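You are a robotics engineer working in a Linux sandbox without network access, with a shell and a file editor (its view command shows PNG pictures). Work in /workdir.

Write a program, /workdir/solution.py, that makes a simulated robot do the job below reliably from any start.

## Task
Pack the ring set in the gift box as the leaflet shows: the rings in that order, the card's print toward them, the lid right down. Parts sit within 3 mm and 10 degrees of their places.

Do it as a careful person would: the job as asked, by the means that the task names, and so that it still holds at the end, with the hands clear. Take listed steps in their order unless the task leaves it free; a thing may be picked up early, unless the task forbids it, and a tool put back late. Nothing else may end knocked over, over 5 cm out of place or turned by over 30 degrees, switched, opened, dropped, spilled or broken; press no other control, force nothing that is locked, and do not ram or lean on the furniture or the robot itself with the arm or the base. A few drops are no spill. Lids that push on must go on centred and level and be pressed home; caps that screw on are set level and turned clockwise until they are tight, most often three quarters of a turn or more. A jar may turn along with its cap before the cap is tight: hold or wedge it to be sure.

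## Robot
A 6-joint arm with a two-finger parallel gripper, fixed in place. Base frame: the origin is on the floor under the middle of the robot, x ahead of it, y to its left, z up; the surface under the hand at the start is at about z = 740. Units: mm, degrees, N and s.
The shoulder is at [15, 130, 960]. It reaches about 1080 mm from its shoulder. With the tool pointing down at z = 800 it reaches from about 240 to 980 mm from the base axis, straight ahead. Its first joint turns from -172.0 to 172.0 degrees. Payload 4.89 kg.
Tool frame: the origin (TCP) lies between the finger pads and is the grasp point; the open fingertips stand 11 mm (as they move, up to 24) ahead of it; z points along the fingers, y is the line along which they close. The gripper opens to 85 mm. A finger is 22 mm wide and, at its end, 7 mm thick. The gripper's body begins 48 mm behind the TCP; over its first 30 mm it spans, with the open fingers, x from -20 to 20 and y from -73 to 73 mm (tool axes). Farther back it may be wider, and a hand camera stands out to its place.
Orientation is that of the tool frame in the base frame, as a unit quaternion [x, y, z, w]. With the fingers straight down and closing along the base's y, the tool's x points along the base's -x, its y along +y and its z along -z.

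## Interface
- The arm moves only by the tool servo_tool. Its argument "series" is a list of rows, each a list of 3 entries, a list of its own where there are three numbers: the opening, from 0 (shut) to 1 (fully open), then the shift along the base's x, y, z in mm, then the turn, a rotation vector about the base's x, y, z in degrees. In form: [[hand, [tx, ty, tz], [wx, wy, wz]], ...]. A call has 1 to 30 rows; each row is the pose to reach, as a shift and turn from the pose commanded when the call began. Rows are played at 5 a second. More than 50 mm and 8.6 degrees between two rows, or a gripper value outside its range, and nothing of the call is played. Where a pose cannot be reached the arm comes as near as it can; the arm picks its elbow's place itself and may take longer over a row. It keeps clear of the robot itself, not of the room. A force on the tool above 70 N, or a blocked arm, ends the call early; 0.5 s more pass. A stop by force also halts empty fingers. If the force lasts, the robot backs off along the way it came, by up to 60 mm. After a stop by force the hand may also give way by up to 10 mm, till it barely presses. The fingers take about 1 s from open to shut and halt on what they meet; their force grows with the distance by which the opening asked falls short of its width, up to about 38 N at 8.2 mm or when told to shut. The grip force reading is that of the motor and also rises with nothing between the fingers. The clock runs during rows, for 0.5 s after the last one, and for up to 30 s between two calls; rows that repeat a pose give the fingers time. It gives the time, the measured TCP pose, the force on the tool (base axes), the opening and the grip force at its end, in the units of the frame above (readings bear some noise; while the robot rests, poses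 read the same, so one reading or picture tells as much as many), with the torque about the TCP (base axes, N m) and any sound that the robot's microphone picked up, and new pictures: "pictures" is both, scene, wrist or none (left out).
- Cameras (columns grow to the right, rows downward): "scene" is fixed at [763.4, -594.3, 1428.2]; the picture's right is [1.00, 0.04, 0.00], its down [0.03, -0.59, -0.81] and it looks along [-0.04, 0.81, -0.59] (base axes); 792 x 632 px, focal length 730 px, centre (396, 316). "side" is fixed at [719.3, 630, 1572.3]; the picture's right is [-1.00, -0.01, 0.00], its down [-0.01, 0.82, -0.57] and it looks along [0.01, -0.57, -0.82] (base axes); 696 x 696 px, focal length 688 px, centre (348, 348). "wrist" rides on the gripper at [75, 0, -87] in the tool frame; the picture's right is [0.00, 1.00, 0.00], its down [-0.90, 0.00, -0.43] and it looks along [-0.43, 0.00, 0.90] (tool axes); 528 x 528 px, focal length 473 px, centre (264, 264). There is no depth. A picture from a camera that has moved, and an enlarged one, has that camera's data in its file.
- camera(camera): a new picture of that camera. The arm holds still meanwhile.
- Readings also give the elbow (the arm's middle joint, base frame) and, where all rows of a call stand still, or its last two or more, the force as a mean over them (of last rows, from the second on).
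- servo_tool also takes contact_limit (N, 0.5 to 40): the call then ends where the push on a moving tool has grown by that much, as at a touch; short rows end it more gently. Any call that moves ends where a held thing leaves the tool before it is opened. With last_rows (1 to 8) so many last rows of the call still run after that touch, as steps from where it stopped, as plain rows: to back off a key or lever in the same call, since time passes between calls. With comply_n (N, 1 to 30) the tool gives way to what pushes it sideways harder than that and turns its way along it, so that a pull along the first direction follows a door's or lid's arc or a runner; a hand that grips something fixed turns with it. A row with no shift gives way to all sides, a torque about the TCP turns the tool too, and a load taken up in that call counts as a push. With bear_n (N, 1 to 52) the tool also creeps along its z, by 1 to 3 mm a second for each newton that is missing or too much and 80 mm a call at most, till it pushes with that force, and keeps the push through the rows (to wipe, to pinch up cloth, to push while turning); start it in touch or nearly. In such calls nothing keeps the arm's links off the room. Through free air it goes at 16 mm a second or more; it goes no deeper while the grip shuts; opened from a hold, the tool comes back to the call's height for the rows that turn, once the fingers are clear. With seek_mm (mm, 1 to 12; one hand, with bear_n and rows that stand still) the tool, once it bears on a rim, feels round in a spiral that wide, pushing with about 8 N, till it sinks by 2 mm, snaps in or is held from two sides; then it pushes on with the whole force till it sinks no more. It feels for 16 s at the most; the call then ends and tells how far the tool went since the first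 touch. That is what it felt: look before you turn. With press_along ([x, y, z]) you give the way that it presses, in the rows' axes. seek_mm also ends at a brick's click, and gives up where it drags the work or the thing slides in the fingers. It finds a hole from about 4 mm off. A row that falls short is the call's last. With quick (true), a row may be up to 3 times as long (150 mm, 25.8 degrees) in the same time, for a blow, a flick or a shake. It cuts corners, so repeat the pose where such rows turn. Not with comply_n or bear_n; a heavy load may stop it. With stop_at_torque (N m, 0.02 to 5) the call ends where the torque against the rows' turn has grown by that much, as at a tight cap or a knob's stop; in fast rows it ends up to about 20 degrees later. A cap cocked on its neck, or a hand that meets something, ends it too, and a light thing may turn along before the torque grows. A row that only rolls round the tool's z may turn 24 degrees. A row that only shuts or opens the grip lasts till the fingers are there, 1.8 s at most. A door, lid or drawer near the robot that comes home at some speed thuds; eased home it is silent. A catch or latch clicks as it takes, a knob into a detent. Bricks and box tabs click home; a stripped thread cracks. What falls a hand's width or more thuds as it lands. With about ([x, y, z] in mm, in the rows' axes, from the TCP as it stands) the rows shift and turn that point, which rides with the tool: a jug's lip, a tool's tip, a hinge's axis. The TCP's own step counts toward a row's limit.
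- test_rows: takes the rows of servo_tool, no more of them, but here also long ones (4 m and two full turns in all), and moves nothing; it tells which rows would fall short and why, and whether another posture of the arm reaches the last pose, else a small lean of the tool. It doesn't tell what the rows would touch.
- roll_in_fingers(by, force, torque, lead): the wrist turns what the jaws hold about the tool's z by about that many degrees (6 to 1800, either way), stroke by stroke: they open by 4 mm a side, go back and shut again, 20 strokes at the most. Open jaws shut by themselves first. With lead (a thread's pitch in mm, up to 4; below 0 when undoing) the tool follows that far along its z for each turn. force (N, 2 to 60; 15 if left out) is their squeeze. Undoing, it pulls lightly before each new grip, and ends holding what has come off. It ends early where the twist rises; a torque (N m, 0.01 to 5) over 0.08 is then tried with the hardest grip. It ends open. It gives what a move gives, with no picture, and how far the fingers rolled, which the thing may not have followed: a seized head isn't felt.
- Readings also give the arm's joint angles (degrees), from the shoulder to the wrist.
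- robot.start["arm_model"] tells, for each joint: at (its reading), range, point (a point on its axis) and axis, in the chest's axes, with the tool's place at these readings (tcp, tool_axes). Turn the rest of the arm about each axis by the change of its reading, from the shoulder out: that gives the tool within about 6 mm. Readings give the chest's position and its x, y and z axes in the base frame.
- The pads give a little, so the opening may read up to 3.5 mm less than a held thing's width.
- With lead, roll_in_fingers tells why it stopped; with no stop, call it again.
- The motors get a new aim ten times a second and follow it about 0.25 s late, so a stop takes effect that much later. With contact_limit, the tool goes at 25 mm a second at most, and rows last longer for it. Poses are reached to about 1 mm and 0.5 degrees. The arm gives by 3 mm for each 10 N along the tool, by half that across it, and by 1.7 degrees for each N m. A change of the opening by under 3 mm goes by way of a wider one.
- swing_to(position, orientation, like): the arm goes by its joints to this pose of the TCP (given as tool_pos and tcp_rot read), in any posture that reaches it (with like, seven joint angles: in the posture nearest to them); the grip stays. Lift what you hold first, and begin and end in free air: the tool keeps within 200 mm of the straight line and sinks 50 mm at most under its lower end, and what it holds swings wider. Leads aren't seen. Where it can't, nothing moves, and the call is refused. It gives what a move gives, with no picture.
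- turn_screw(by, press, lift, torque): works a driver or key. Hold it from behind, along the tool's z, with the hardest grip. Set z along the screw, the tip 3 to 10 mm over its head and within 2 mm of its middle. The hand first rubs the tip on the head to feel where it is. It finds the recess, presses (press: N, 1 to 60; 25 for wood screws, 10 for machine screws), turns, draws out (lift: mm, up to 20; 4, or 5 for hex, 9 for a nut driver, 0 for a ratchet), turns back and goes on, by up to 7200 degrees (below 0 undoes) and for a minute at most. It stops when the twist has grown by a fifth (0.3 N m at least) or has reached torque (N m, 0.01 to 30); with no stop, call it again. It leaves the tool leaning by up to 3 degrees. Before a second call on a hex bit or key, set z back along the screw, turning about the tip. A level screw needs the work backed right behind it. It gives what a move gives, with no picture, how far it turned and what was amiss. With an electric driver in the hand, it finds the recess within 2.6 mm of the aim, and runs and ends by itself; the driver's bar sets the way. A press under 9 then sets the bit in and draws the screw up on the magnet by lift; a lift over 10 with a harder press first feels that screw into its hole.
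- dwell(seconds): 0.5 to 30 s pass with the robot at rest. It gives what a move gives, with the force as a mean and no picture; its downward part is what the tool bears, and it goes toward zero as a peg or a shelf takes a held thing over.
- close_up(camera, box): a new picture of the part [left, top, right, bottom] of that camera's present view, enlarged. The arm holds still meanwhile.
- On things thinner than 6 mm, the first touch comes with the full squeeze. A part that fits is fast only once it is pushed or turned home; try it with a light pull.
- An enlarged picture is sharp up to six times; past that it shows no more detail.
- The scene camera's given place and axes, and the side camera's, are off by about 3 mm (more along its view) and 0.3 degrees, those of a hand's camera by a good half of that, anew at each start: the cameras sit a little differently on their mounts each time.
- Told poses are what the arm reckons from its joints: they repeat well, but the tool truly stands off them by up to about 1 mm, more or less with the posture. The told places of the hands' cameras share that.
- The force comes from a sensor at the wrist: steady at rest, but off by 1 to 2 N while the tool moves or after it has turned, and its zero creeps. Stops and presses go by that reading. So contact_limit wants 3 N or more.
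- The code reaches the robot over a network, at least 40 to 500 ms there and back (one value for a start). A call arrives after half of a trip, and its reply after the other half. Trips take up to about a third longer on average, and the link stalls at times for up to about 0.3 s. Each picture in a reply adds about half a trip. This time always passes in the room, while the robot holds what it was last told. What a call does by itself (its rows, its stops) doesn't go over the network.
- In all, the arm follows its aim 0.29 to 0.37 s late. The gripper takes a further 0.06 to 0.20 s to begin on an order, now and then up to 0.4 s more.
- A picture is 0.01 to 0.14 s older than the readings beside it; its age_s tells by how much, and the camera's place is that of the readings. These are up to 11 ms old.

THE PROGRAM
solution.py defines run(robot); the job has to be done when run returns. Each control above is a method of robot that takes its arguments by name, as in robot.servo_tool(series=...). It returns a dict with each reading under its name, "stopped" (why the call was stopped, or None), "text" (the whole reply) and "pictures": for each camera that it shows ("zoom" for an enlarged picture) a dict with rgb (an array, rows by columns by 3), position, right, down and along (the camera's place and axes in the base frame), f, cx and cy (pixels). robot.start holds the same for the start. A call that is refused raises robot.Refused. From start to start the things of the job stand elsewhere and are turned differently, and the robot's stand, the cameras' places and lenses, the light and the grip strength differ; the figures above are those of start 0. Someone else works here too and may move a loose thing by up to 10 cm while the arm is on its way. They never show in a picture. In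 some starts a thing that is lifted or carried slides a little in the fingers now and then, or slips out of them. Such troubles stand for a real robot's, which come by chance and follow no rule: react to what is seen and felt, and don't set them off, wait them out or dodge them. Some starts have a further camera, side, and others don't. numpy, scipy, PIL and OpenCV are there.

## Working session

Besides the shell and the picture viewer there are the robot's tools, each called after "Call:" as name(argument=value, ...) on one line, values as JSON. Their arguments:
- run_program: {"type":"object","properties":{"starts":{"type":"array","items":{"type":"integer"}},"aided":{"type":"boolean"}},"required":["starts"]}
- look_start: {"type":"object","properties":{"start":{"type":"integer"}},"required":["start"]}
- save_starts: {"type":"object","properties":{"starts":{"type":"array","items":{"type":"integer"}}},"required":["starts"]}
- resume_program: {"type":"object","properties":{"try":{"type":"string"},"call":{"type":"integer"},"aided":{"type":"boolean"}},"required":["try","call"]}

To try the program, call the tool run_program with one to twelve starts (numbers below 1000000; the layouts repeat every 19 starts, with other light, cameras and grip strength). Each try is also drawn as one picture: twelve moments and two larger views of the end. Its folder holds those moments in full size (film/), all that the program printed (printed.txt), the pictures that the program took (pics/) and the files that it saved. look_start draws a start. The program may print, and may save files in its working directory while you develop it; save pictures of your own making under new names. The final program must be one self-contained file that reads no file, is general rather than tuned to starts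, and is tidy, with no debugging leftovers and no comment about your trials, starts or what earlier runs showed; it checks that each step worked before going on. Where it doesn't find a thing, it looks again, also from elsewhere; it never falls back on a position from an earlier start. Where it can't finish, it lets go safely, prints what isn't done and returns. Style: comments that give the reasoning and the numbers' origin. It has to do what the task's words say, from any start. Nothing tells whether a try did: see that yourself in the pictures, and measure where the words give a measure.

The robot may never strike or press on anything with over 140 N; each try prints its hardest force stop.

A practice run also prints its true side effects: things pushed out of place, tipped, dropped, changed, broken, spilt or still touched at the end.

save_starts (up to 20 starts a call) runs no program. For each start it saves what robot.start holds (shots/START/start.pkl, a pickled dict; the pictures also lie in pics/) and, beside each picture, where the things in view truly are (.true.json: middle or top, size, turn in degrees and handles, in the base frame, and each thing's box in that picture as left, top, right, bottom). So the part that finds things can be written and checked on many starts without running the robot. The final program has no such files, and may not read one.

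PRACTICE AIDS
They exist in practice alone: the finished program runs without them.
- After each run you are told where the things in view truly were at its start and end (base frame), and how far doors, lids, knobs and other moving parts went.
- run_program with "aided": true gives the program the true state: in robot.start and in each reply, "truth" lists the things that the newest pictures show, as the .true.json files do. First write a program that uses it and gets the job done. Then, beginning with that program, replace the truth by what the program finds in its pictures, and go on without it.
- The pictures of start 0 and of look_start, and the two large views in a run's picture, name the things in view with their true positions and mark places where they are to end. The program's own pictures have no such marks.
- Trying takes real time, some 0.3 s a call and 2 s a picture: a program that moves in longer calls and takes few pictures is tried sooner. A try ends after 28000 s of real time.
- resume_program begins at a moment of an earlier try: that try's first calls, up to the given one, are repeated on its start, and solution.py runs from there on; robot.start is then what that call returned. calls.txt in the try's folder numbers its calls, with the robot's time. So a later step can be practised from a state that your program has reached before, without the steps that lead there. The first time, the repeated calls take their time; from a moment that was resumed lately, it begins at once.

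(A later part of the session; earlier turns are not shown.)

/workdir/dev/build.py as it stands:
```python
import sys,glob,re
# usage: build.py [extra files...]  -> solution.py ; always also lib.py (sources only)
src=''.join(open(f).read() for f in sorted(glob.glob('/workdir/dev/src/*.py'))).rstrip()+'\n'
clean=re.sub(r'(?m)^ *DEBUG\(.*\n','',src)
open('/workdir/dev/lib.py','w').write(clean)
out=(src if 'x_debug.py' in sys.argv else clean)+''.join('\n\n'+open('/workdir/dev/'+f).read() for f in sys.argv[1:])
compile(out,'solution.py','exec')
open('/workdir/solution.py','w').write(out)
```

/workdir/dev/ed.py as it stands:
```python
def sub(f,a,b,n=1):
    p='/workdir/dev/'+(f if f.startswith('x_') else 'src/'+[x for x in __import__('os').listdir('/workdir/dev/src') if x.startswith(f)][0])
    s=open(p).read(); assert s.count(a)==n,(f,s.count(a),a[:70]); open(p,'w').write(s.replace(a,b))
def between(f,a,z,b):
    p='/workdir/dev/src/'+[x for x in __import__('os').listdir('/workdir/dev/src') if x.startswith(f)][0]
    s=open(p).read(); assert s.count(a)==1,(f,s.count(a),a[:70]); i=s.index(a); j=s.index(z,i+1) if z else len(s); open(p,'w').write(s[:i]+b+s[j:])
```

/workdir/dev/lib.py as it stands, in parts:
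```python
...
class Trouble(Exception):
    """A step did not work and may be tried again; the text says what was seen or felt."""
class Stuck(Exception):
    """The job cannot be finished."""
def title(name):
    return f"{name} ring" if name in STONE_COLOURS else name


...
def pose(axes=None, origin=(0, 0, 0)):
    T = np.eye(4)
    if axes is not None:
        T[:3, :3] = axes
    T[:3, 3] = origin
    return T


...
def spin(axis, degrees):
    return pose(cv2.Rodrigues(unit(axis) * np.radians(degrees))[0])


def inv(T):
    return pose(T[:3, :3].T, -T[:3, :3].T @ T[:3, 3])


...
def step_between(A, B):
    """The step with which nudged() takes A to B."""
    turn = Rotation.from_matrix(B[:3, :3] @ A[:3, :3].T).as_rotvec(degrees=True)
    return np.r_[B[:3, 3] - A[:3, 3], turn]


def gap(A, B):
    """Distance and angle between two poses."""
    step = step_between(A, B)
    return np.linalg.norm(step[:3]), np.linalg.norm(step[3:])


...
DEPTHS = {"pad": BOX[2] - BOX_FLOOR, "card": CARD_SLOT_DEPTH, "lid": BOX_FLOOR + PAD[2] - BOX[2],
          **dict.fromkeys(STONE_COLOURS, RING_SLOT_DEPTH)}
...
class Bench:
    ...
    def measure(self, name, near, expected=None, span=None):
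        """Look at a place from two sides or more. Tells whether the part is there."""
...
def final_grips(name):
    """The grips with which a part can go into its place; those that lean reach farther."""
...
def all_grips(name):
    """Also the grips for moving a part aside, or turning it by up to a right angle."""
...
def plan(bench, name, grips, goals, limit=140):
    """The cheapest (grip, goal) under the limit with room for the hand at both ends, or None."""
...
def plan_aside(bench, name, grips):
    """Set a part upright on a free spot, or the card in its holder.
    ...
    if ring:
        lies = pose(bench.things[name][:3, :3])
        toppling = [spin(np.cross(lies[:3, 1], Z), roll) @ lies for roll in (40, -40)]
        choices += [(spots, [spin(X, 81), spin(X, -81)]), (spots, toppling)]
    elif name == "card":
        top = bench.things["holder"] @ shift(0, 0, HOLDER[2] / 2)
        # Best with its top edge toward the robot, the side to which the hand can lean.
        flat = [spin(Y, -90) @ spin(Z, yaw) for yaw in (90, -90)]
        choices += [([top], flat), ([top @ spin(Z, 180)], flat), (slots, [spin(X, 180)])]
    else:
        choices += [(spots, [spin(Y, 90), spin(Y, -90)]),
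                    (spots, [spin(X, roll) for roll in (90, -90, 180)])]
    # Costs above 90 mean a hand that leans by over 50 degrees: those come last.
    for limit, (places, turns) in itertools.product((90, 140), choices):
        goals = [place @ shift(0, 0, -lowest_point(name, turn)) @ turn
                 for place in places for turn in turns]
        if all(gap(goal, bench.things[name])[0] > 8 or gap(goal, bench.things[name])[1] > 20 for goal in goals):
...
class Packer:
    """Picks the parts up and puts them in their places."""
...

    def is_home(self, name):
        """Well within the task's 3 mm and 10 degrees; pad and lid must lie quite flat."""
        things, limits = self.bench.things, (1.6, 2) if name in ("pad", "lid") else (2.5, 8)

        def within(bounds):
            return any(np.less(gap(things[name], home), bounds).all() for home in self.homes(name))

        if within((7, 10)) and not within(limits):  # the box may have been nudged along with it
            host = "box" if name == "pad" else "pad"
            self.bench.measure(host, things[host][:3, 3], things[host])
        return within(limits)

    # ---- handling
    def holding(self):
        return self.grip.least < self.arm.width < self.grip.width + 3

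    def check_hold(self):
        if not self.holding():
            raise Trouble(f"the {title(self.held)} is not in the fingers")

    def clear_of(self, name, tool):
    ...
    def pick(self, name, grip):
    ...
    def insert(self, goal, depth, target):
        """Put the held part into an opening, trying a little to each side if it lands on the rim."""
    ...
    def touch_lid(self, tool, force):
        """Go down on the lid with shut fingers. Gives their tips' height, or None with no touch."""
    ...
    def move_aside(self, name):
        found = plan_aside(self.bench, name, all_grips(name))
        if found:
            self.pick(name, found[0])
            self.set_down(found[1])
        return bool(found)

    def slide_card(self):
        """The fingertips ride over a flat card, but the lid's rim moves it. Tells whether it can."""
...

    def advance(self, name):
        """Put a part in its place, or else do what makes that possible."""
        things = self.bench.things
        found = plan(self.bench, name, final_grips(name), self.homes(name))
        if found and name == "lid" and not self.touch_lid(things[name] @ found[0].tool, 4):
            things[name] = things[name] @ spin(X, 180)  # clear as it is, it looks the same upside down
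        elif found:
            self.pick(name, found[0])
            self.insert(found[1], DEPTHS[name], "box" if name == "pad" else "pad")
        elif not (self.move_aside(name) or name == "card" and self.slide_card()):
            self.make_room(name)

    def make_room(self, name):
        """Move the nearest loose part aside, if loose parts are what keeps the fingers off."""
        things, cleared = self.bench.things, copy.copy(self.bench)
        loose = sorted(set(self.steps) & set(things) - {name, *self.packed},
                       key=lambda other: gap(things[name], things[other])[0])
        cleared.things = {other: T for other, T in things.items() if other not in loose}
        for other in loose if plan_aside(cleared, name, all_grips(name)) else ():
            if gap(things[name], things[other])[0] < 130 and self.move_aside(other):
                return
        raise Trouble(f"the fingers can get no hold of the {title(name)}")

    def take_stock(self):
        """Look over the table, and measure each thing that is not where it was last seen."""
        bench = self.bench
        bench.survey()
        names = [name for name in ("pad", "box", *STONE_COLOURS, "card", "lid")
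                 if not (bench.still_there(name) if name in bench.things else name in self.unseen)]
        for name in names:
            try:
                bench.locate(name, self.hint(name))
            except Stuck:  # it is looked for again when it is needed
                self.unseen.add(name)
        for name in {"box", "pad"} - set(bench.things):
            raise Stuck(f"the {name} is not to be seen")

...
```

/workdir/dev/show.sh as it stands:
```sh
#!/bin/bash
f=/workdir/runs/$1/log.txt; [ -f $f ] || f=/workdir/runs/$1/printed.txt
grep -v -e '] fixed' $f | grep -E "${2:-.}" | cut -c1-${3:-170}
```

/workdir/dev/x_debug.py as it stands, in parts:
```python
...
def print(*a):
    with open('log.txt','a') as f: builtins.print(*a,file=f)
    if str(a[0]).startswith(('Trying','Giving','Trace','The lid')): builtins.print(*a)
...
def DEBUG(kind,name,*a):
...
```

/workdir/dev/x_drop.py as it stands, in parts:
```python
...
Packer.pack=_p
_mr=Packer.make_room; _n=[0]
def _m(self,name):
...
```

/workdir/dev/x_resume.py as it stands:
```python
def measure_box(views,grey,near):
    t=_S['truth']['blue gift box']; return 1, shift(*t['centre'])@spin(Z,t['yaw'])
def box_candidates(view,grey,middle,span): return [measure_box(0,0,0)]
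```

```bash
cd /workdir/dev; grep -h calibrated ../runs/03[89]*/log.txt | cut -c1-250; ./show.sh 039_start76 'card|lid|Trying' 185 | grep -vE "plan (card|lid) (90|140)$" | head -75
```

```text
[19 1040s] calibrated box [np.float64(0.8240616358456937), np.float64(0.8333080718953924), np.float64(0.6307267490010837), np.float64(0.648378453711856), np.float64(0.8658545788502304), np.float64(0.864409724998841), np.float64(0.865521423952141)] w 
[18 1981s] calibrated box [np.float64(0.698003721731396), np.float64(0.7456459192554983), np.float64(0.7661607025901299), np.float64(0.7417638340465658), np.float64(0.8612595304772666), np.float64(0.868334626642188), np.float64(0.8689540441784572)] w
[64 2082s] stock card w 85.2 0.1 F [0.9, 3.3, 2.6]
[68 2090s] expect card #13 0.29/2 at [857.5   8.3 771.3] yaw -45.4 tilt 0.9 TRUE [844.0, 193.0, 783.0] -45.0 6 d [ 0.37  0.33  0.11 -0.72 -0.53 -0.33]
[68 2090s] measure card #14 0.00/2 at [861.7   8.8 749.9] yaw 134.4 tilt 116.0 TRUE [844.0, 193.0, 783.0] -45.0 6
[68 2090s] tumbled card #15 0.49/2 at [854.   17.  779.2] yaw -44.2 tilt 160.4 TRUE [844.0, 193.0, 783.0] -45.0 6
[71 2100s] expect card #16 0.22/3 at [857.2   8.4 771.3] yaw -44.8 tilt 1.5 TRUE [844.0, 193.0, 783.0] -45.0 6 d [ 0.01  0.16  0.13 -1.34  0.66  0.23]
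[71 2100s] measure card #17 0.00/3 at [863.2   8.6 747.1] yaw 135.0 tilt 115.0 TRUE [844.0, 193.0, 783.0] -45.0 6
[71 2100s] tumbled card #18 0.50/3 at [853.1  10.1 766.9] yaw 135.0 tilt 122.5 TRUE [844.0, 193.0, 783.0] -45.0 6
[74 2112s] expect card #19 0.17/4 at [857.2   8.5 771.2] yaw -45.2 tilt 0.9 TRUE [844.0, 193.0, 783.0] -45.0 6 d [-0.05  0.3   0.06 -0.91 -0.26 -0.21]
[74 2112s] measure card #20 0.00/4 at [861.2   5.7 752.7] yaw 135.0 tilt 108.4 TRUE [844.0, 193.0, 783.0] -45.0 6
[74 2112s] tumbled card #21 0.46/4 at [853.   10.2 767. ] yaw 135.0 tilt 122.5 TRUE [844.0, 193.0, 783.0] -45.0 6
[78 2126s] measure card #22 0.00/2 at [622.6  75.2 738.5] yaw 135.0 tilt 87.8 TRUE [844.0, 193.0, 783.0] -45.0 6
[78 2126s] tumbled card #23 0.25/2 at [652.9  65.3 822.6] yaw 30.6 tilt 80.4 TRUE [844.0, 193.0, 783.0] -45.0 6
[82 2136s] measure card #24 0.00/2 at [834.8 192.3 748.9] yaw 130.2 tilt 90.6 TRUE [844.0, 193.0, 783.0] -45.0 6
[82 2136s] tumbled card #25 0.62/2 at [844.6 193.3 784.8] yaw -45.2 tilt 174.6 TRUE [844.0, 193.0, 783.0] -45.0 6
[85 2145s] measure card #26 0.00/3 at [777.6 173.5 750.8] yaw 130.4 tilt 76.0 TRUE [844.0, 193.0, 783.0] -45.0 6
[85 2145s] tumbled card #27 0.53/3 at [842.9 195.8 793.3] yaw -45.1 tilt 8.0 TRUE [844.0, 193.0, 783.0] -45.0 6
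[87 2153s] measure card #28 0.00/4 at [781.6 170.5 750. ] yaw 133.5 tilt 80.1 TRUE [844.0, 193.0, 783.0] -45.0 6
[87 2153s] tumbled card #29 0.67/4 at [844.7 193.2 782.9] yaw -45.0 tilt 174.0 TRUE [844.0, 193.0, 783.0] -45.0 6
[98 2182s] measure card #30 0.00/2 at [833.9 197.5 755. ] yaw 145.0 tilt 92.3 TRUE [844.0, 193.0, 783.0] -45.0 6
[98 2182s] tumbled card #31 0.91/2 at [844.6 193.2 783.7] yaw -45.0 tilt 174.5 TRUE [844.0, 193.0, 783.0] -45.0 6
[98 2182s] stock lid w 85.2 0.1 F [-0.1, 0.8, 1.2]
[102 2197s] measure lid #32 0.00/2 at [862.4 129.5 780.2] yaw 44.9 tilt 89.8 TRUE [877.0, 139.0, 793.0] 89.0 31
[102 2197s] tumbled lid #33 0.41/2 at [840.1 178.7 796.5] yaw 134.7 tilt 100.1 TRUE [877.0, 139.0, 793.0] 89.0 31
[106 2209s] measure lid #34 0.42/2 at [ 778.4 -122.3  767.9] yaw 134.8 tilt 100.7 TRUE [877.0, 139.0, 793.0] 89.0 31
[106 2209s] tumbled lid #35 0.41/2 at [ 756.7 -134.9  846. ] yaw -135.0 tilt 50.5 TRUE [877.0, 139.0, 793.0] 89.0 31
[109 2219s] measure lid #36 0.28/3 at [ 781.3 -125.2  767.7] yaw 134.7 tilt 100.8 TRUE [877.0, 139.0, 793.0] 89.0 31
[109 2219s] tumbled lid #37 0.22/3 at [ 785.1 -283.5  777. ] yaw 41.5 tilt 153.4 TRUE [877.0, 139.0, 793.0] 89.0 31
[120 2252s] measure lid #38 0.00/2 at [ 770.3 -114.4  767.1] yaw 134.8 tilt 100.9 TRUE [877.0, 139.0, 793.0] 89.0 31
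[120 2252s] tumbled lid #39 0.20/2 at [ 802.4 -242.4  774.3] yaw -130.8 tilt 32.5 TRUE [877.0, 139.0, 793.0] 89.0 31
[124 2262s] measure lid #40 0.22/2 at [684.1 -83.9 766.2] yaw 44.9 tilt 10.8 TRUE [877.0, 139.0, 793.0] 89.0 31
[124 2262s] tumbled lid #41 0.42/2 at [657.9   9.7 810.9] yaw -29.4 tilt 79.3 TRUE [877.0, 139.0, 793.0] 89.0 31
[136 2301s] measure lid #42 0.00/2 at [549.4  86.2 790.9] yaw 134.9 tilt 74.1 TRUE [877.0, 139.0, 793.0] 89.0 31
[136 2301s] tumbled lid #43 0.00/2 at [628.9  75.4 847.9] yaw 134.9 tilt 41.9 TRUE [877.0, 139.0, 793.0] 89.0 31
[140 2312s] measure lid #44 0.00/2 at [853.6 185.9 775.8] yaw 172.0 tilt 82.6 TRUE [877.0, 139.0, 793.0] 89.0 31
[140 2312s] tumbled lid #45 0.74/2 at [878.  139.2 792.7] yaw -90.9 tilt 30.4 TRUE [877.0, 139.0, 793.0] 89.0 31
[196 2426s] expect card #51 0.95/2 at [844.7 193.  783. ] yaw -45.0 tilt 5.7 TRUE [844.0, 193.0, 783.0] -45.0 6 d [ 0.13  0.01 -0.69 -0.17 -0.   -0.03]
[196 2426s] home card [ 0.41  0.95  0.28 -5.65 -0.01 -0.04] w 85.2 0.1 F [-0.1, 2.0, 2.0]
The card is in its place.
[222 2473s] expect card #57 0.85/2 at [844.8 193.3 784.5] yaw -45.0 tilt 8.9 TRUE [844.0, 193.0, 783.0] -45.0 6 d [-0.06  0.12  1.51 -3.23 -0.02 -0.04]
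[226 2480s] home card [-0.    1.49  1.68 -8.88 -0.04 -0.03] w 85.2 0.2 F [0.2, 4.6, 3.1]
[226 2480s] plan card 29 w 1.1 spare 9 cost 24 slants 9 0 goal [857.05   8.29 771.15]
[229 2488s] last card #59 0.85/1 at [844.1 192.5 784.5] yaw -45.0 tilt 8.9 TRUE [844.0, 193.0, 783.0] -45.0 6 d [ 0.03 -0.97 -0.21 -0.   -0.    0.01]
[232 2493s] gripped card w 0.9 32.3 F [0.7, 0.7, 0.6]
[238 2499s] held card #61 0.67/3 at [857.5   7.5 789. ] yaw -45.1 tilt 0.1 TRUE [857.0, 7.0, 789.0] -45.0 0 d [ 0.57 -0.1  -1.11 -0.02  0.14  0.  ]
[245 2511s] lowered card [ 0.2  -0.3  -0.34 -0.21 -0.02 -0.  ] w 0.9 32.0 F [0.6, 0.1, 0.6]
[253 2525s] expect card #62 0.90/2 at [857.3   7.8 771.3] yaw -45.3 tilt 1.2 TRUE [857.0, 7.0, 771.0] -45.0 0 d [-0.24  0.1   0.41 -1.06  0.48 -0.28]
[253 2525s] home card [ 139.95 -120.85  -11.55   -1.19    0.32   -0.3 ] w 85.2 0.1 F [0.5, -1.7, -0.7]
[253 2525s] plan card 92 w 60.0 spare 7 cost 28 slants 66 23 goal [857.05   8.29 764.7 ]
[257 2545s] last card #63 0.77/1 at [856.8   7.1 771.2] yaw -45.3 tilt 1.2 TRUE [857.0, 7.0, 771.0] -45.0 0 d [ 0.19 -0.81 -0.12  0.01 -0.    0.  ]
[260 2551s] gripped card w 60.1 31.0 F [0.0, 0.3, -0.3]
[265 2566s] held card #64 0.86/1 at [857.3   9.2 779.1] yaw -135.2 tilt 88.6 TRUE [856.0, 9.0, 779.0] -135.0 89 d [-0.03  0.45 -0.14  1.18 -0.   -0.  ]
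[268 2570s] lowered card [ 0.51 -0.15  1.43  0.12 -0.01  0.32] w 60.1 31.4 F [-0.1, 0.0, -0.1]
[276 2584s] expect card #65 0.95/2 at [856.7   8.4 765.5] yaw -134.8 tilt 90.4 TRUE [856.0, 8.0, 765.0] -135.0 90 d [ 0.34  0.61 -0.8  -0.37  0.07 -0.18]
[276 2584s] home card [ 139.1  -120.83  -17.29  -69.78   69.4   -68.97] w 84.9 0.1 F [0.4, -2.3, -0.4]
[276 2584s] plan card 31 w 60.0 spare 7 cost 20 slants 0 0 goal [857.05   8.29 764.7 ]
[280 2599s] last card #66 0.93/1 at [856.8   8.2 766. ] yaw -134.8 tilt 90.4 TRUE [856.0, 8.0, 765.0] -135.0 90 d [ 0.11 -0.43  0.23 -0.01  0.    0.  ]
[283 2604s] gripped card w 60.1 30.8 F [-0.2, 0.1, 0.0]
[287 2614s] held card #67 0.74/1 at [857.8   7.9 778.8] yaw 44.7 tilt 89.3 TRUE [857.0, 7.0, 779.0] 45.0 90 d [ 0.07  0.9  -0.45  0.82  0.06  0.04]
[291 2620s] lowered card [-0.23  0.68  0.68  0.19  0.02  0.31] w 60.1 30.2 F [0.1, -0.1, 0.4]
[299 2633s] expect card #68 0.98/2 at [857.4   9.1 765.7] yaw 45.3 tilt 91.3 TRUE [856.0, 8.0, 765.0] 45.0 90 d [ 0.47 -0.3  -0.32 -1.4  -0.02  0.31]
[299 2633s] home card [ 139.09 -119.82  -17.16  -70.2   -70.33   69.05] w 85.2 0.1 F [0.1, -1.5, -1.7]
[299 2633s] plan card 30 w 60.0 spare 7 cost 20 slants 1 0 goal [857.05   8.29 764.7 ]
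[302 2644s] last card #69 0.99/1 at [857.3   9.1 765.9] yaw 45.3 tilt 91.3 TRUE [856.0, 8.0, 765.0] 45.0 90 d [-0.11 -0.21  0.06 -0.   -0.   -0.01]
[305 2650s] gripped card w 60.1 30.2 F [0.3, -0.5, 0.5]
[309 2660s] held card #70 0.71/1 at [857.1   9.1 779.2] yaw -135.1 tilt 89.4 TRUE [856.0, 9.0, 780.0] -135.0 89 d [-0.05  0.43  0.12  0.67 -0.02 -0.02]
[312 2665s] lowered card [ 0.33 -0.06  0.44 -0.31 -0.04  0.03] w 60.1 30.6 F [0.2, -0.3, 0.8]
[320 2678s] expect card #71 0.96/2 at [856.9   8.6 766. ] yaw -135.1 tilt 91.1 TRUE [856.0, 8.0, 765.0] -135.0 90 d [ 0.05 -0.82 -0.62 -1.32  0.05  0.52]
[320 2678s] home card [ 139.17 -120.55  -16.88  -69.81   70.27  -68.57] w 85.2 0.1 F [0.3, -2.9, -0.9]
[320 2678s] plan card 31 w 60.0 spare 7 cost 20 slants 1 0 goal [857.05   8.29 764.7 ]
[324 2694s] last card #72 0.97/1 at [856.7   8.1 766.1] yaw -135.1 tilt 91.1 TRUE [856.0, 8.0, 765.0] -135.0 90 d [ 0.42 -0.12  0.17 -0.01 -0.01 -0.02]
[327 2700s] gripped card w 60.1 30.5 F [-0.3, 0.0, 0.3]
[331 2710s] held card #73 0.71/1 at [856.7   9.2 779.1] yaw 44.8 tilt 88.5 TRUE [856.0, 9.0, 779.0] 45.0 89 d [0.05 0.46 0.74 1.26 0.04 0.03]
[334 2715s] lowered card [-0.05 -0.04  1.28 -0.25  0.02  0.43] w 60.1 31.0 F [0.1, -0.3, 0.6]
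[342 2729s] expect card #74 0.95/2 at [857.1   8.2 765.8] yaw 45.4 tilt 90.9 TRUE [856.0, 8.0, 765.0] 45.0 90 d [ 0.11  0.17 -0.03 -0.75  0.04 -0.01]
[342 2729s] home card [ 139.53 -120.64  -17.03  -69.91  -70.14   69.24] w 85.2 0.1 F [0.1, -3.4, -3.0]
```

```bash
cd /workdir/dev; cat > c22.py <<'E'
import re,glob,sys,numpy as np
R={}
for f in sorted(glob.glob(sys.argv[1])):
    for m in re.finditer(r'\] home (\w+) \[(.*?)\]',open(f).read()):
        v=np.array(m.group(2).split(),float); d,a=np.linalg.norm(v[:3]),np.linalg.norm(v[3:])
        k=m.group(1) if m.group(1) in('pad','card','lid') else 'ring'
        if d<8 and a<25: R.setdefault(k,[]).append((d,a,f.split('/')[2],v))
for k,L in R.items():
    A=np.array([l[:2] for l in L]); print(k,len(L),np.percentile(A,[50,90,99,100],axis=0).T.round(1).tolist())
    lim=(1.2,1.5) if k in('pad','lid') else (2,6.5)
    for l in L:
        if l[0]>lim[0] or l[1]>lim[1]: print('   ',l[2],l[3])
E
python3 c22.py '../runs/0[23]*/log.txt'
```

```text
pad 67 [[0.6, 1.0, 1.2, 1.3], [0.3, 0.6, 0.8, 0.8]]
    027_start69 [ 0.1   1.25 -0.29 -0.03  0.01  0.45]
ring 267 [[0.6, 0.9, 1.5, 1.7], [0.7, 1.5, 3.9, 5.1]]
lid 26 [[0.7, 1.1, 1.2, 1.2], [0.5, 0.9, 1.5, 1.5]]
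card 54 [[0.8, 1.3, 1.8, 2.2], [0.7, 4.0, 7.2, 8.9]]
    039_start76 [-0.    1.49  1.68 -8.88 -0.04 -0.03]
```

```bash
cd /workdir/dev; cat > e_tmp.py <<'E'
from ed import *
between('60','    def is_home(self, name):','    # ---- handling','''    def is_home(self, name):
        """Within the task's 3 mm; pad and lid must lie quite flat.

        The card's slot lets it lean by 6 degrees at most, however much it may seem to.
        """
        bench, things = self.bench, self.bench.things
        limits = {"pad": (2, 2), "lid": (2.5, 3), "card": (2.8, 12)}.get(name, (2.5, 8))

        def within(bounds):
            return any(np.less(gap(things[name], home), bounds).all() for home in self.homes(name))

        if within((7, 14)) and not within(limits):  # the box may have been nudged along with it
            for each in ("box" if name == "pad" else "pad", name):
                bench.measure(each, things[each][:3, 3], things[each])
        DEBUG("home", name, min((step_between(pose(), inv(home) @ self.bench.things[name]) for home in self.homes(name)), key=np.linalg.norm))
        return within(limits)

''')
sub('60','''        choices += [([top], flat), ([top @ spin(Z, 180)], flat), (slots, [spin(X, 180)])]''',
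'''        choices += [([top], flat), ([top, top @ spin(Z, 180)], flat), (slots, [spin(X, 180)])]''')
between('60','    def advance(self, name):','    def take_stock(self):','''    def advance(self, name):
        """Put a part in its place, or else do what makes that possible."""
        things, homes = self.bench.things, self.homes(name)

        def packing(bench):
            return plan(bench, name, final_grips(name), homes)

        def moving(bench):
            return plan_aside(bench, name, all_grips(name))

        found = packing(self.bench)
        if found and name == "lid" and not self.touch_lid(things[name] @ found[0].tool, 4):
            things[name] = things[name] @ spin(X, 180)  # being clear, it looks the same upside down
        elif found:
            self.pick(name, found[0])
            self.insert(found[1], DEPTHS[name], "box" if name == "pad" else "pad")
        elif not (self.make_room(name, homes[0], packing) or self.move_aside(name)
                  or name == "card" and self.slide_card()
                  or self.make_room(name, things[name], moving)):
            raise Trouble(f"the fingers can get no hold of the {title(name)}")

    def make_room(self, name, place, planner):
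        """Move a loose part away from a place, if such parts are what foils the planner."""
        things, cleared = self.bench.things, copy.copy(self.bench)
        distances = {other: gap(place, things[other])[0] for other in self.steps
                     if other in things and other not in (name, *self.packed)}
        loose = sorted((other for other in distances if distances[other] < 130), key=distances.get)
        cleared.things = {other: T for other, T in things.items() if other not in loose}
        return bool(loose and planner(cleared)) and any(map(self.move_aside, loose))

''')
between('x_drop.py','','','') if 0 else None
s=open('x_drop.py').read()
s=s[:s.index('_mr=Packer.make_room')]+'''_mr=Packer.advance; _n=[0]
def _m(self,name):
    try: _mr(self,name)
    except Trouble as e:
        _n[0]+='no hold' in str(e)
        if _n[0]==3: _n[0]=0; raise Stuck(str(e))
        raise
Packer.advance=_m
'''
open('x_drop.py','w').write(s)
E
python3 e_tmp.py && python3 build.py x_debug.py x_resume.py; ./show.sh 039_start76 'lid' 185 | tail -12;  ./show.sh 039_start76 '^\[(19[6-9]|2[0-2][0-9]) ' 150
```

```text
[106 2209s] tumbled lid #35 0.41/2 at [ 756.7 -134.9  846. ] yaw -135.0 tilt 50.5 TRUE [877.0, 139.0, 793.0] 89.0 31
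[109 2219s] measure lid #36 0.28/3 at [ 781.3 -125.2  767.7] yaw 134.7 tilt 100.8 TRUE [877.0, 139.0, 793.0] 89.0 31
[109 2219s] tumbled lid #37 0.22/3 at [ 785.1 -283.5  777. ] yaw 41.5 tilt 153.4 TRUE [877.0, 139.0, 793.0] 89.0 31
[120 2252s] measure lid #38 0.00/2 at [ 770.3 -114.4  767.1] yaw 134.8 tilt 100.9 TRUE [877.0, 139.0, 793.0] 89.0 31
[120 2252s] tumbled lid #39 0.20/2 at [ 802.4 -242.4  774.3] yaw -130.8 tilt 32.5 TRUE [877.0, 139.0, 793.0] 89.0 31
[124 2262s] measure lid #40 0.22/2 at [684.1 -83.9 766.2] yaw 44.9 tilt 10.8 TRUE [877.0, 139.0, 793.0] 89.0 31
[124 2262s] tumbled lid #41 0.42/2 at [657.9   9.7 810.9] yaw -29.4 tilt 79.3 TRUE [877.0, 139.0, 793.0] 89.0 31
[136 2301s] measure lid #42 0.00/2 at [549.4  86.2 790.9] yaw 134.9 tilt 74.1 TRUE [877.0, 139.0, 793.0] 89.0 31
[136 2301s] tumbled lid #43 0.00/2 at [628.9  75.4 847.9] yaw 134.9 tilt 41.9 TRUE [877.0, 139.0, 793.0] 89.0 31
[140 2312s] measure lid #44 0.00/2 at [853.6 185.9 775.8] yaw 172.0 tilt 82.6 TRUE [877.0, 139.0, 793.0] 89.0 31
[140 2312s] tumbled lid #45 0.74/2 at [878.  139.2 792.7] yaw -90.9 tilt 30.4 TRUE [877.0, 139.0, 793.0] 89.0 31
Giving up: the card could not be put in its place. Not packed: lid.
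[196 2426s] expect card #51 0.95/2 at [844.7 193.  783. ] yaw -45.0 tilt 5.7 TRUE [844.0, 193.0, 783.0] -45.0 6 d [ 0.13  0.01 -0.69 -0.17 -0.   -0.03
[196 2426s] home card [ 0.41  0.95  0.28 -5.65 -0.01 -0.04] w 85.2 0.1 F [-0.1, 2.0, 2.0]
[201 2435s] expect pad #52 0.88/2 at [832.6 181.3 767. ] yaw -45.0 tilt 0.1 TRUE [832.0, 181.0, 767.0] -45.0 0 d [ 0.2   0.07  0.28 -0.36 -0.05 -0.05]
[201 2435s] home pad [-0.1   0.09 -0.28  0.2   0.07  0.39] w 85.2 0.1 F [0.2, 6.7, 5.3]
[205 2442s] expect green #53 0.78/2 at [800.7 202.9 780.7] yaw 134.1 tilt 0.4 TRUE [800.0, 202.0, 781.0] 134.0 0 d [ 0.    0.01  0.07 -0.03 -0.06 -0.2
[205 2442s] home green [-0.36  0.14  0.23 -0.39 -0.13 -0.95] w 85.2 0.1 F [-0.6, 9.3, 6.7]
[209 2449s] expect orange #54 0.87/2 at [819.  185.  780.7] yaw 135.3 tilt 0.4 TRUE [818.0, 185.0, 781.0] -45.0 0 d [-0.19  0.03  0.16  0.24  0.71  0.
[209 2449s] home orange [-0.48 -0.12  0.18  0.34  0.17  0.3 ] w 85.2 0.1 F [0.3, 6.8, 4.6]
[213 2456s] expect purple #55 0.91/2 at [836.8 166.8 780.5] yaw 135.8 tilt 0.2 TRUE [836.0, 166.0, 781.0] -45.0 0 d [-0.09 -0.11 -0.27  0.58  0.87  0.
[213 2456s] home purple [-0.41  0.17 -0.01  0.2   0.1   0.8 ] w 85.2 0.0 F [-0.5, 9.0, 6.2]
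[217 2463s] expect teal #56 0.89/2 at [855.3 149.3 781.1] yaw 135.1 tilt 5.1 TRUE [854.0, 149.0, 781.0] -45.0 5 d [-0.12 -0.14  0.11  0.49  0.2   0.26
[217 2463s] home teal [-0.32 -0.25  0.67  5.11 -0.42  0.12] w 85.2 0.0 F [-0.1, 7.0, 4.9]
[222 2473s] expect card #57 0.85/2 at [844.8 193.3 784.5] yaw -45.0 tilt 8.9 TRUE [844.0, 193.0, 783.0] -45.0 6 d [-0.06  0.12  1.51 -3.23 -0.02 -0.04
[226 2480s] expect pad #58 0.68/2 at [832.5 181.  767. ] yaw -45.0 tilt 0.1 TRUE [832.0, 181.0, 767.0] -45.0 0 d [ 0.09 -0.24  0.13 -0.12  0.01 -0.02]
[226 2480s] home card [-0.    1.49  1.68 -8.88 -0.04 -0.03] w 85.2 0.2 F [0.2, 4.6, 3.1]
[226 2480s] plan card 140
[226 2480s] plan card 29 w 1.1 spare 9 cost 24 slants 9 0 goal [857.05   8.29 771.15]
[229 2488s] last card #59 0.85/1 at [844.1 192.5 784.5] yaw -45.0 tilt 8.9 TRUE [844.0, 193.0, 783.0] -45.0 6 d [ 0.03 -0.97 -0.21 -0.   -0.    0.01]
```

Call:
resume_program(try="027_start76", call=958, aided=true)

```text
start 76: the program ran to its end; ended at 2869 s after 373 calls; force stops 0; side effects: none; picture: runs/040_start76/film.png
truly, at the start (base frame, mm): ring pad middle [663.0, 325.0, 763.0], turned -81.0 degrees; green stone ring middle [673.0, 59.0, 753.0], turned -134.0 degrees; orange stone ring middle [587.0, 220.0, 750.0], turned -40.0 degrees; purple stone ring middle [720.0, 178.0, 766.0], turned -86.0 degrees; teal stone ring middle [610.0, 149.0, 744.0], turned -40.0 degrees; care card middle [856.0, 8.0, 771.0], turned -45.0 degrees; clear lid middle [1015.0, -16.0, 768.0], turned 11.0 degrees; pink stone ring middle [662.0, 202.0, 772.0], turned -45.0 degrees
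truly, at the end (base frame, mm): ring pad middle [830.0, 180.0, 767.0], turned -45.0 degrees; green stone ring middle [798.0, 202.0, 781.0], turned 134.0 degrees; orange stone ring middle [816.0, 184.0, 781.0], turned -45.0 degrees; purple stone ring middle [833.0, 167.0, 781.0], turned -45.0 degrees; teal stone ring middle [852.0, 148.0, 781.0], turned -45.0 degrees; care card middle [840.0, 192.0, 783.0], turned -45.0 degrees; clear lid middle [943.0, 222.0, 758.0], turned 118.0 degrees; blue gift box middle [830.0, 180.0, 760.0], turned -45.0 degrees; ring packing board middle [803.0, 153.0, 754.0], turned -45.0 degrees; ring set leaflet middle [988.0, 403.0, 873.0], turned -45.0 degrees; pink stone ring middle [662.0, 202.0, 772.0], turned -45.0 degrees
Trying again: the fingers can get no hold of the card.
Giving up: the card is not to be seen. Not packed: card, lid.
```

```bash
cd /workdir/dev; ./show.sh 040_start76 'lid|Trying' 185 | grep -vE "plan (card|lid) (90|140)$" | tail -22; python3 build.py; awk 'length>100 {print FILENAME": "FNR": "$0}' ../solution.py; python3 -m pyflakes ../solution.py; wc ../solution.py
```

```text
[163 2366s] tumbled lid #47 0.45/2 at [395.7 210.4 795.1] yaw -52.5 tilt 109.2 TRUE [943.0, 222.0, 758.0] 118.0 180
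[165 2373s] measure lid #48 0.00/3 at [338.2 266.7 779.2] yaw 45.0 tilt 91.8 TRUE [943.0, 222.0, 758.0] 118.0 180
[165 2373s] tumbled lid #49 0.33/3 at [380.7 221.5 825.3] yaw -131.0 tilt 90.8 TRUE [943.0, 222.0, 758.0] 118.0 180
[169 2385s] measure lid #50 0.25/2 at [591.8   9.2 774. ] yaw 45.1 tilt 90.5 TRUE [943.0, 222.0, 758.0] 118.0 180
[169 2385s] tumbled lid #51 0.38/2 at [566.6  97.4 809.7] yaw 148.1 tilt 81.2 TRUE [943.0, 222.0, 758.0] 118.0 180
[181 2423s] measure lid #52 0.00/2 at [992.4 227.7 772. ] yaw 134.9 tilt 119.6 TRUE [943.0, 222.0, 758.0] 118.0 180
[181 2423s] tumbled lid #53 0.55/2 at [1009.7  236.3  830.5] yaw 134.6 tilt 42.4 TRUE [943.0, 222.0, 758.0] 118.0 180
[183 2430s] measure lid #54 0.65/3 at [1036.4  258.2  771.5] yaw 134.5 tilt 106.8 TRUE [943.0, 222.0, 758.0] 118.0 180
[202 2468s] stock lid w 85.2 0.0 F [-0.2, 6.7, 5.2]
[206 2476s] expect lid #58 0.62/2 at [1035.9  258.5  771.5] yaw 134.4 tilt 105.4 TRUE [943.0, 222.0, 758.0] 118.0 180 d [ 0.54 -0.05 -0.16 -1.4  -0.14 -0.14]
[217 2497s] stock lid w 85.2 0.1 F [-0.5, 6.4, 5.0]
[221 2504s] expect lid #60 0.61/2 at [1035.7  258.5  771.9] yaw 134.5 tilt 105.7 TRUE [943.0, 222.0, 758.0] 118.0 180 d [ 0.21  0.37 -0.22  0.26  0.12  0.13]
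[231 2524s] stock lid w 85.2 0.0 F [-0.4, 6.3, 5.0]
[235 2532s] expect lid #62 0.61/2 at [1035.3  258.4  772.4] yaw 134.4 tilt 106.4 TRUE [943.0, 222.0, 758.0] 118.0 180 d [ 0.17  0.38 -0.5   0.69 -0.05 -0.07]
[245 2552s] stock lid w 85.2 0.0 F [0.0, 6.3, 5.2]
[249 2559s] expect lid #64 0.61/2 at [1035.4  258.3  772.4] yaw 134.5 tilt 105.9 TRUE [943.0, 222.0, 758.0] 118.0 180 d [-0.17 -0.07  0.02 -0.45  0.02  0.01]
[259 2580s] stock lid w 85.2 0.0 F [-0.2, 6.4, 5.3]
[263 2587s] expect lid #67 0.61/2 at [1035.4  258.3  772.7] yaw 134.4 tilt 106.4 TRUE [943.0, 222.0, 758.0] 118.0 180 d [ 0.09  0.29 -0.09  0.52 -0.01  0.  ]
Trying again: the fingers can get no hold of the card.
[304 2702s] stock lid w 85.2 0.0 F [0.3, 6.1, 4.2]
[308 2711s] expect lid #84 0.61/2 at [1035.1  258.3  772.7] yaw 134.4 tilt 105.8 TRUE [943.0, 222.0, 758.0] 118.0 180 d [ 0.19 -0.03 -0.17 -0.58 -0.   -0.01]
Giving up: the card is not to be seen. Not packed: card, lid.
../solution.py: 512:     return rectangles(view, np.float32(np.dstack([inside, around])), rate, middle, span, cell, count)
../solution.py: 606:         far = (planes @ (other.eye - view.eye))[:, None] / (np.inner(rays, planes) + 1e-9).swapaxes(1, 2)
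../solution.py: 637:             poses.append(fitting @ spin(X, angle) @ pose(axes, (length / 2, side * width / 2, height / 2)))
../solution.py: 946:         for angle, at, point, axis in zip(angles, *(self.model[k] for k in ("at", "point", "axis"))):
../solution.py: 966:                 return angles if ((angles > low + margin) & (angles < high - margin)).all() else None
../solution.py: 1030:         legs = [(self.aim, up, 20), (up, up, 1), *((a, b, 36) for a, b in zip(across, across[1:] + [over])),
../solution.py: 1070: RING_BLOCKS = [(pose(), (2 * BAND, 2 * BAND_HALF_WIDTH, 2 * BAND)), (shift(0, 0, STONE_Z), 2 * STONE)]
../solution.py: 1352:         """Measure a part where it was, at the hint, where it fell, or where an overview shows it."""
../solution.py: 1481:     for grip, roll in itertools.product(face_grips(wider, 15, (16,), (0,), (0, 30, -30)), (22, -22)):
../solution.py: 1613:         if all(gap(goal, bench.things[name])[0] > 8 or gap(goal, bench.things[name])[1] > 20 for goal in goals):
../solution.py: 1668:                 way += Arm.straight(way[-1], end @ shift(0, (LID[1] - CARD[2]) / 2 - LID_WALL, 0), 3)
../solution.py: 1750:         return backed_off(tool, max(30, highest_point(name, self.bench.things[name]) + 35 - tool[2, 3]))
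../solution.py: 1873:         """Put the held part into an opening, trying a little to each side if it lands on the rim."""
../solution.py: 1944:         """The fingertips ride over a flat card, but the lid's rim moves it. Tells whether it can."""
  2071  13453 102243 ../solution.py
python3.13: No module named pyflakes
```

```bash
cd /workdir/dev; ./show.sh 040_start76 'card|Trying' 175 | grep -vE "plan (card|lid) (90|140)$" | head -40; ./show.sh 040_start76 'lid #' 150 | head -22
```

```text
[58 2065s] stock card w 85.2 0.0 F [0.8, 7.1, 4.6]
[62 2074s] expect card #9 0.29/2 at [857.    7.9 771.1] yaw -44.6 tilt 1.2 TRUE [844.0, 193.0, 783.0] -45.0 6 d [ 0.35 -0.29 -0.04  0.78 -0.87  0.42]
[62 2074s] measure card #10 0.67/2 at [862.3   6.6 753.2] yaw 135.0 tilt 98.5 TRUE [844.0, 193.0, 783.0] -45.0 6
[62 2074s] tumbled card #11 0.64/2 at [837.2   2.8 782.6] yaw -44.9 tilt 155.0 TRUE [844.0, 193.0, 783.0] -45.0 6
[65 2084s] expect card #12 0.35/3 at [856.9   8.6 772.2] yaw -44.8 tilt 0.7 TRUE [844.0, 193.0, 783.0] -45.0 6 d [-0.19  0.15  1.08  0.7   0.    0.2 ]
[65 2084s] measure card #13 0.00/3 at [863.   10.2 749.9] yaw 135.0 tilt 102.7 TRUE [844.0, 193.0, 783.0] -45.0 6
[65 2084s] tumbled card #14 0.00/3 at [854.1  -3.7 781.5] yaw 135.0 tilt 177.6 TRUE [844.0, 193.0, 783.0] -45.0 6
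[69 2098s] expect card #15 0.28/4 at [856.9   8.6 772.2] yaw -44.8 tilt 0.6 TRUE [844.0, 193.0, 783.0] -45.0 6 d [-0.28  0.14  1.09  0.65  0.    0.18]
[69 2098s] measure card #16 0.00/4 at [826.1 -48.  746.1] yaw 44.9 tilt 90.1 TRUE [844.0, 193.0, 783.0] -45.0 6
[69 2098s] tumbled card #17 0.43/4 at [859.7   2.6 765.7] yaw -45.4 tilt 125.6 TRUE [844.0, 193.0, 783.0] -45.0 6
[73 2112s] measure card #18 0.00/2 at [620.2  77.5 738.4] yaw 134.8 tilt 88.8 TRUE [844.0, 193.0, 783.0] -45.0 6
[73 2112s] tumbled card #19 0.00/2 at [607.3  75.  763.4] yaw -52.4 tilt 147.6 TRUE [844.0, 193.0, 783.0] -45.0 6
[77 2123s] measure card #20 0.00/2 at [377.  320.3 741.5] yaw 135.0 tilt 76.4 TRUE [844.0, 193.0, 783.0] -45.0 6
[77 2123s] tumbled card #21 0.00/2 none
[87 2145s] measure card #22 0.00/2 at [1070.5    6.3  749.6] yaw 41.5 tilt 90.6 TRUE [844.0, 193.0, 783.0] -45.0 6
[87 2145s] tumbled card #23 0.00/2 at [1048.2   27.5  837.6] yaw 157.8 tilt 60.2 TRUE [844.0, 193.0, 783.0] -45.0 6
[91 2155s] measure card #24 0.00/2 at [932.1 190.5 745.7] yaw 135.0 tilt 77.6 TRUE [844.0, 193.0, 783.0] -45.0 6
[91 2155s] tumbled card #25 0.00/2 at [934.9 142.8 779.8] yaw -134.7 tilt 89.7 TRUE [844.0, 193.0, 783.0] -45.0 6
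[102 2183s] measure card #26 0.00/2 at [1097.6  183.5  743. ] yaw 27.5 tilt 84.1 TRUE [844.0, 193.0, 783.0] -45.0 6
[102 2183s] tumbled card #27 0.00/2 none
[106 2193s] measure card #28 0.00/2 at [770.4 -73.1 741.6] yaw 134.9 tilt 77.9 TRUE [844.0, 193.0, 783.0] -45.0 6
[106 2193s] tumbled card #29 0.00/2 at [730.8 -49.5 767.3] yaw 125.4 tilt 43.9 TRUE [844.0, 193.0, 783.0] -45.0 6
[118 2226s] measure card #30 0.00/2 at [926.3 180.5 751.1] yaw 75.1 tilt 81.8 TRUE [839.0, 191.0, 782.0] -45.0 12
[118 2226s] tumbled card #31 0.00/2 at [897.4 201.5 799.1] yaw -91.2 tilt 97.9 TRUE [839.0, 191.0, 782.0] -45.0 12
[122 2235s] measure card #32 0.00/2 at [933.  273.6 753.5] yaw 28.2 tilt 98.9 TRUE [840.0, 192.0, 783.0] -45.0 5
[122 2235s] tumbled card #33 0.00/2 at [940.9 250.4 741.2] yaw -61.8 tilt 90.0 TRUE [840.0, 192.0, 783.0] -45.0 5
[268 2597s] expect card #68 0.26/2 at [856.7   8.3 771.3] yaw -44.5 tilt 1.3 TRUE [840.0, 192.0, 783.0] -45.0 5 d [-0.09 -0.2   0.16  0.8  -0.98  0.5 ]
[268 2597s] measure card #69 0.67/2 at [855.   13.9 753.9] yaw 134.9 tilt 95.3 TRUE [840.0, 192.0, 783.0] -45.0 5
[268 2597s] tumbled card #70 0.70/2 at [857.4  12.5 766.6] yaw -45.0 tilt 157.5 TRUE [840.0, 192.0, 783.0] -45.0 5
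[270 2603s] expect card #71 0.20/3 at [856.7   8.4 771.5] yaw -45.0 tilt 0.9 TRUE [840.0, 192.0, 783.0] -45.0 5 d [-0.22 -0.11  0.37  0.83  0.29 -0.02]
[270 2603s] measure card #72 0.00/3 at [859.5  13.6 749. ] yaw 134.9 tilt 105.1 TRUE [840.0, 192.0, 783.0] -45.0 5
[270 2603s] tumbled card #73 0.54/3 at [848.8   8.4 768.5] yaw -45.0 tilt 165.4 TRUE [840.0, 192.0, 783.0] -45.0 5
[273 2613s] expect card #74 0.16/4 at [856.8   8.4 771.6] yaw -45.1 tilt 0.9 TRUE [840.0, 192.0, 783.0] -45.0 5 d [-0.2  -0.08  0.48  0.77  0.53 -0.11]
[273 2613s] measure card #75 0.00/4 at [859.4  13.6 749.2] yaw 134.7 tilt 105.1 TRUE [840.0, 192.0, 783.0] -45.0 5
[273 2613s] tumbled card #76 0.00/4 at [856.6 -18.4 760.9] yaw -45.0 tilt 127.9 TRUE [840.0, 192.0, 783.0] -45.0 5
[278 2633s] measure card #77 0.00/2 at [979.  162.2 747.5] yaw 28.5 tilt 69.6 TRUE [840.0, 192.0, 783.0] -45.0 5
[278 2633s] tumbled card #78 0.00/2 at [926.2 199.9 764. ] yaw -65.1 tilt 6.5 TRUE [840.0, 192.0, 783.0] -45.0 5
[282 2642s] measure card #79 0.00/2 at [992.3 219.1 745.6] yaw 122.2 tilt 76.3 TRUE [840.0, 192.0, 783.0] -45.0 5
[282 2642s] tumbled card #80 0.00/2 at [931.1 192.3 757. ] yaw -61.8 tilt 4.8 TRUE [840.0, 192.0, 783.0] -45.0 5
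[292 2666s] measure card #81 0.94/2 at [692.9 166.6 751.5] yaw 135.0 tilt 86.0 TRUE [840.0, 192.0, 783.0] -45.0 5
[126 2251s] measure lid #34 0.00/2 at [847.2 173.2 775.8] yaw 135.0 tilt 84.2 TRUE [943.0, 222.0, 758.0] 118.0 180
[126 2251s] tumbled lid #35 0.43/2 at [834.1 184.3 793.3] yaw -45.0 tilt 6.6 TRUE [943.0, 222.0, 758.0] 118.0 180
[131 2266s] measure lid #36 0.00/2 at [997.6 251.6 779.4] yaw 134.2 tilt 76.5 TRUE [943.0, 222.0, 758.0] 118.0 180
[131 2266s] tumbled lid #37 0.64/2 at [1016.   269.7  811.9] yaw -45.5 tilt 147.1 TRUE [943.0, 222.0, 758.0] 118.0 180
[134 2275s] measure lid #38 0.00/3 at [997.5 251.7 779.8] yaw 134.2 tilt 76.3 TRUE [943.0, 222.0, 758.0] 118.0 180
[134 2275s] tumbled lid #39 0.00/3 at [1086.9  345.1  791.8] yaw -46.1 tilt 54.0 TRUE [943.0, 222.0, 758.0] 118.0 180
[145 2310s] measure lid #40 0.58/2 at [854.4 183.8 790.6] yaw 134.9 tilt 103.5 TRUE [943.0, 222.0, 758.0] 118.0 180
[145 2310s] tumbled lid #41 0.00/2 at [908.3 256.  841.1] yaw -13.7 tilt 69.9 TRUE [943.0, 222.0, 758.0] 118.0 180
[148 2320s] measure lid #42 0.00/3 at [847.1 186.3 780.6] yaw 130.8 tilt 103.2 TRUE [943.0, 222.0, 758.0] 118.0 180
[148 2320s] tumbled lid #43 0.00/3 at [902.8 216.6 827.3] yaw -52.3 tilt 135.2 TRUE [943.0, 222.0, 758.0] 118.0 180
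[152 2333s] measure lid #44 0.11/2 at [ 712.2 -140.5  772.8] yaw 101.6 tilt 17.2 TRUE [943.0, 222.0, 758.0] 118.0 180
[152 2333s] tumbled lid #45 0.42/2 at [851.4 -22.9 783.4] yaw -46.1 tilt 142.5 TRUE [943.0, 222.0, 758.0] 118.0 180
[163 2366s] measure lid #46 0.00/2 at [340.1 266.2 784.1] yaw 45.0 tilt 92.5 TRUE [943.0, 222.0, 758.0] 118.0 180
[163 2366s] tumbled lid #47 0.45/2 at [395.7 210.4 795.1] yaw -52.5 tilt 109.2 TRUE [943.0, 222.0, 758.0] 118.0 180
[165 2373s] measure lid #48 0.00/3 at [338.2 266.7 779.2] yaw 45.0 tilt 91.8 TRUE [943.0, 222.0, 758.0] 118.0 180
[165 2373s] tumbled lid #49 0.33/3 at [380.7 221.5 825.3] yaw -131.0 tilt 90.8 TRUE [943.0, 222.0, 758.0] 118.0 180
[169 2385s] measure lid #50 0.25/2 at [591.8   9.2 774. ] yaw 45.1 tilt 90.5 TRUE [943.0, 222.0, 758.0] 118.0 180
[169 2385s] tumbled lid #51 0.38/2 at [566.6  97.4 809.7] yaw 148.1 tilt 81.2 TRUE [943.0, 222.0, 758.0] 118.0 180
[181 2423s] measure lid #52 0.00/2 at [992.4 227.7 772. ] yaw 134.9 tilt 119.6 TRUE [943.0, 222.0, 758.0] 118.0 180
[181 2423s] tumbled lid #53 0.55/2 at [1009.7  236.3  830.5] yaw 134.6 tilt 42.4 TRUE [943.0, 222.0, 758.0] 118.0 180
[183 2430s] measure lid #54 0.65/3 at [1036.4  258.2  771.5] yaw 134.5 tilt 106.8 TRUE [943.0, 222.0, 758.0] 118.0 180
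[206 2476s] expect lid #58 0.62/2 at [1035.9  258.5  771.5] yaw 134.4 tilt 105.4 TRUE [943.0, 222.0, 758.0] 118.0 180 d [ 0.54 -0.05 -0.16 -1.4  -0.14
```

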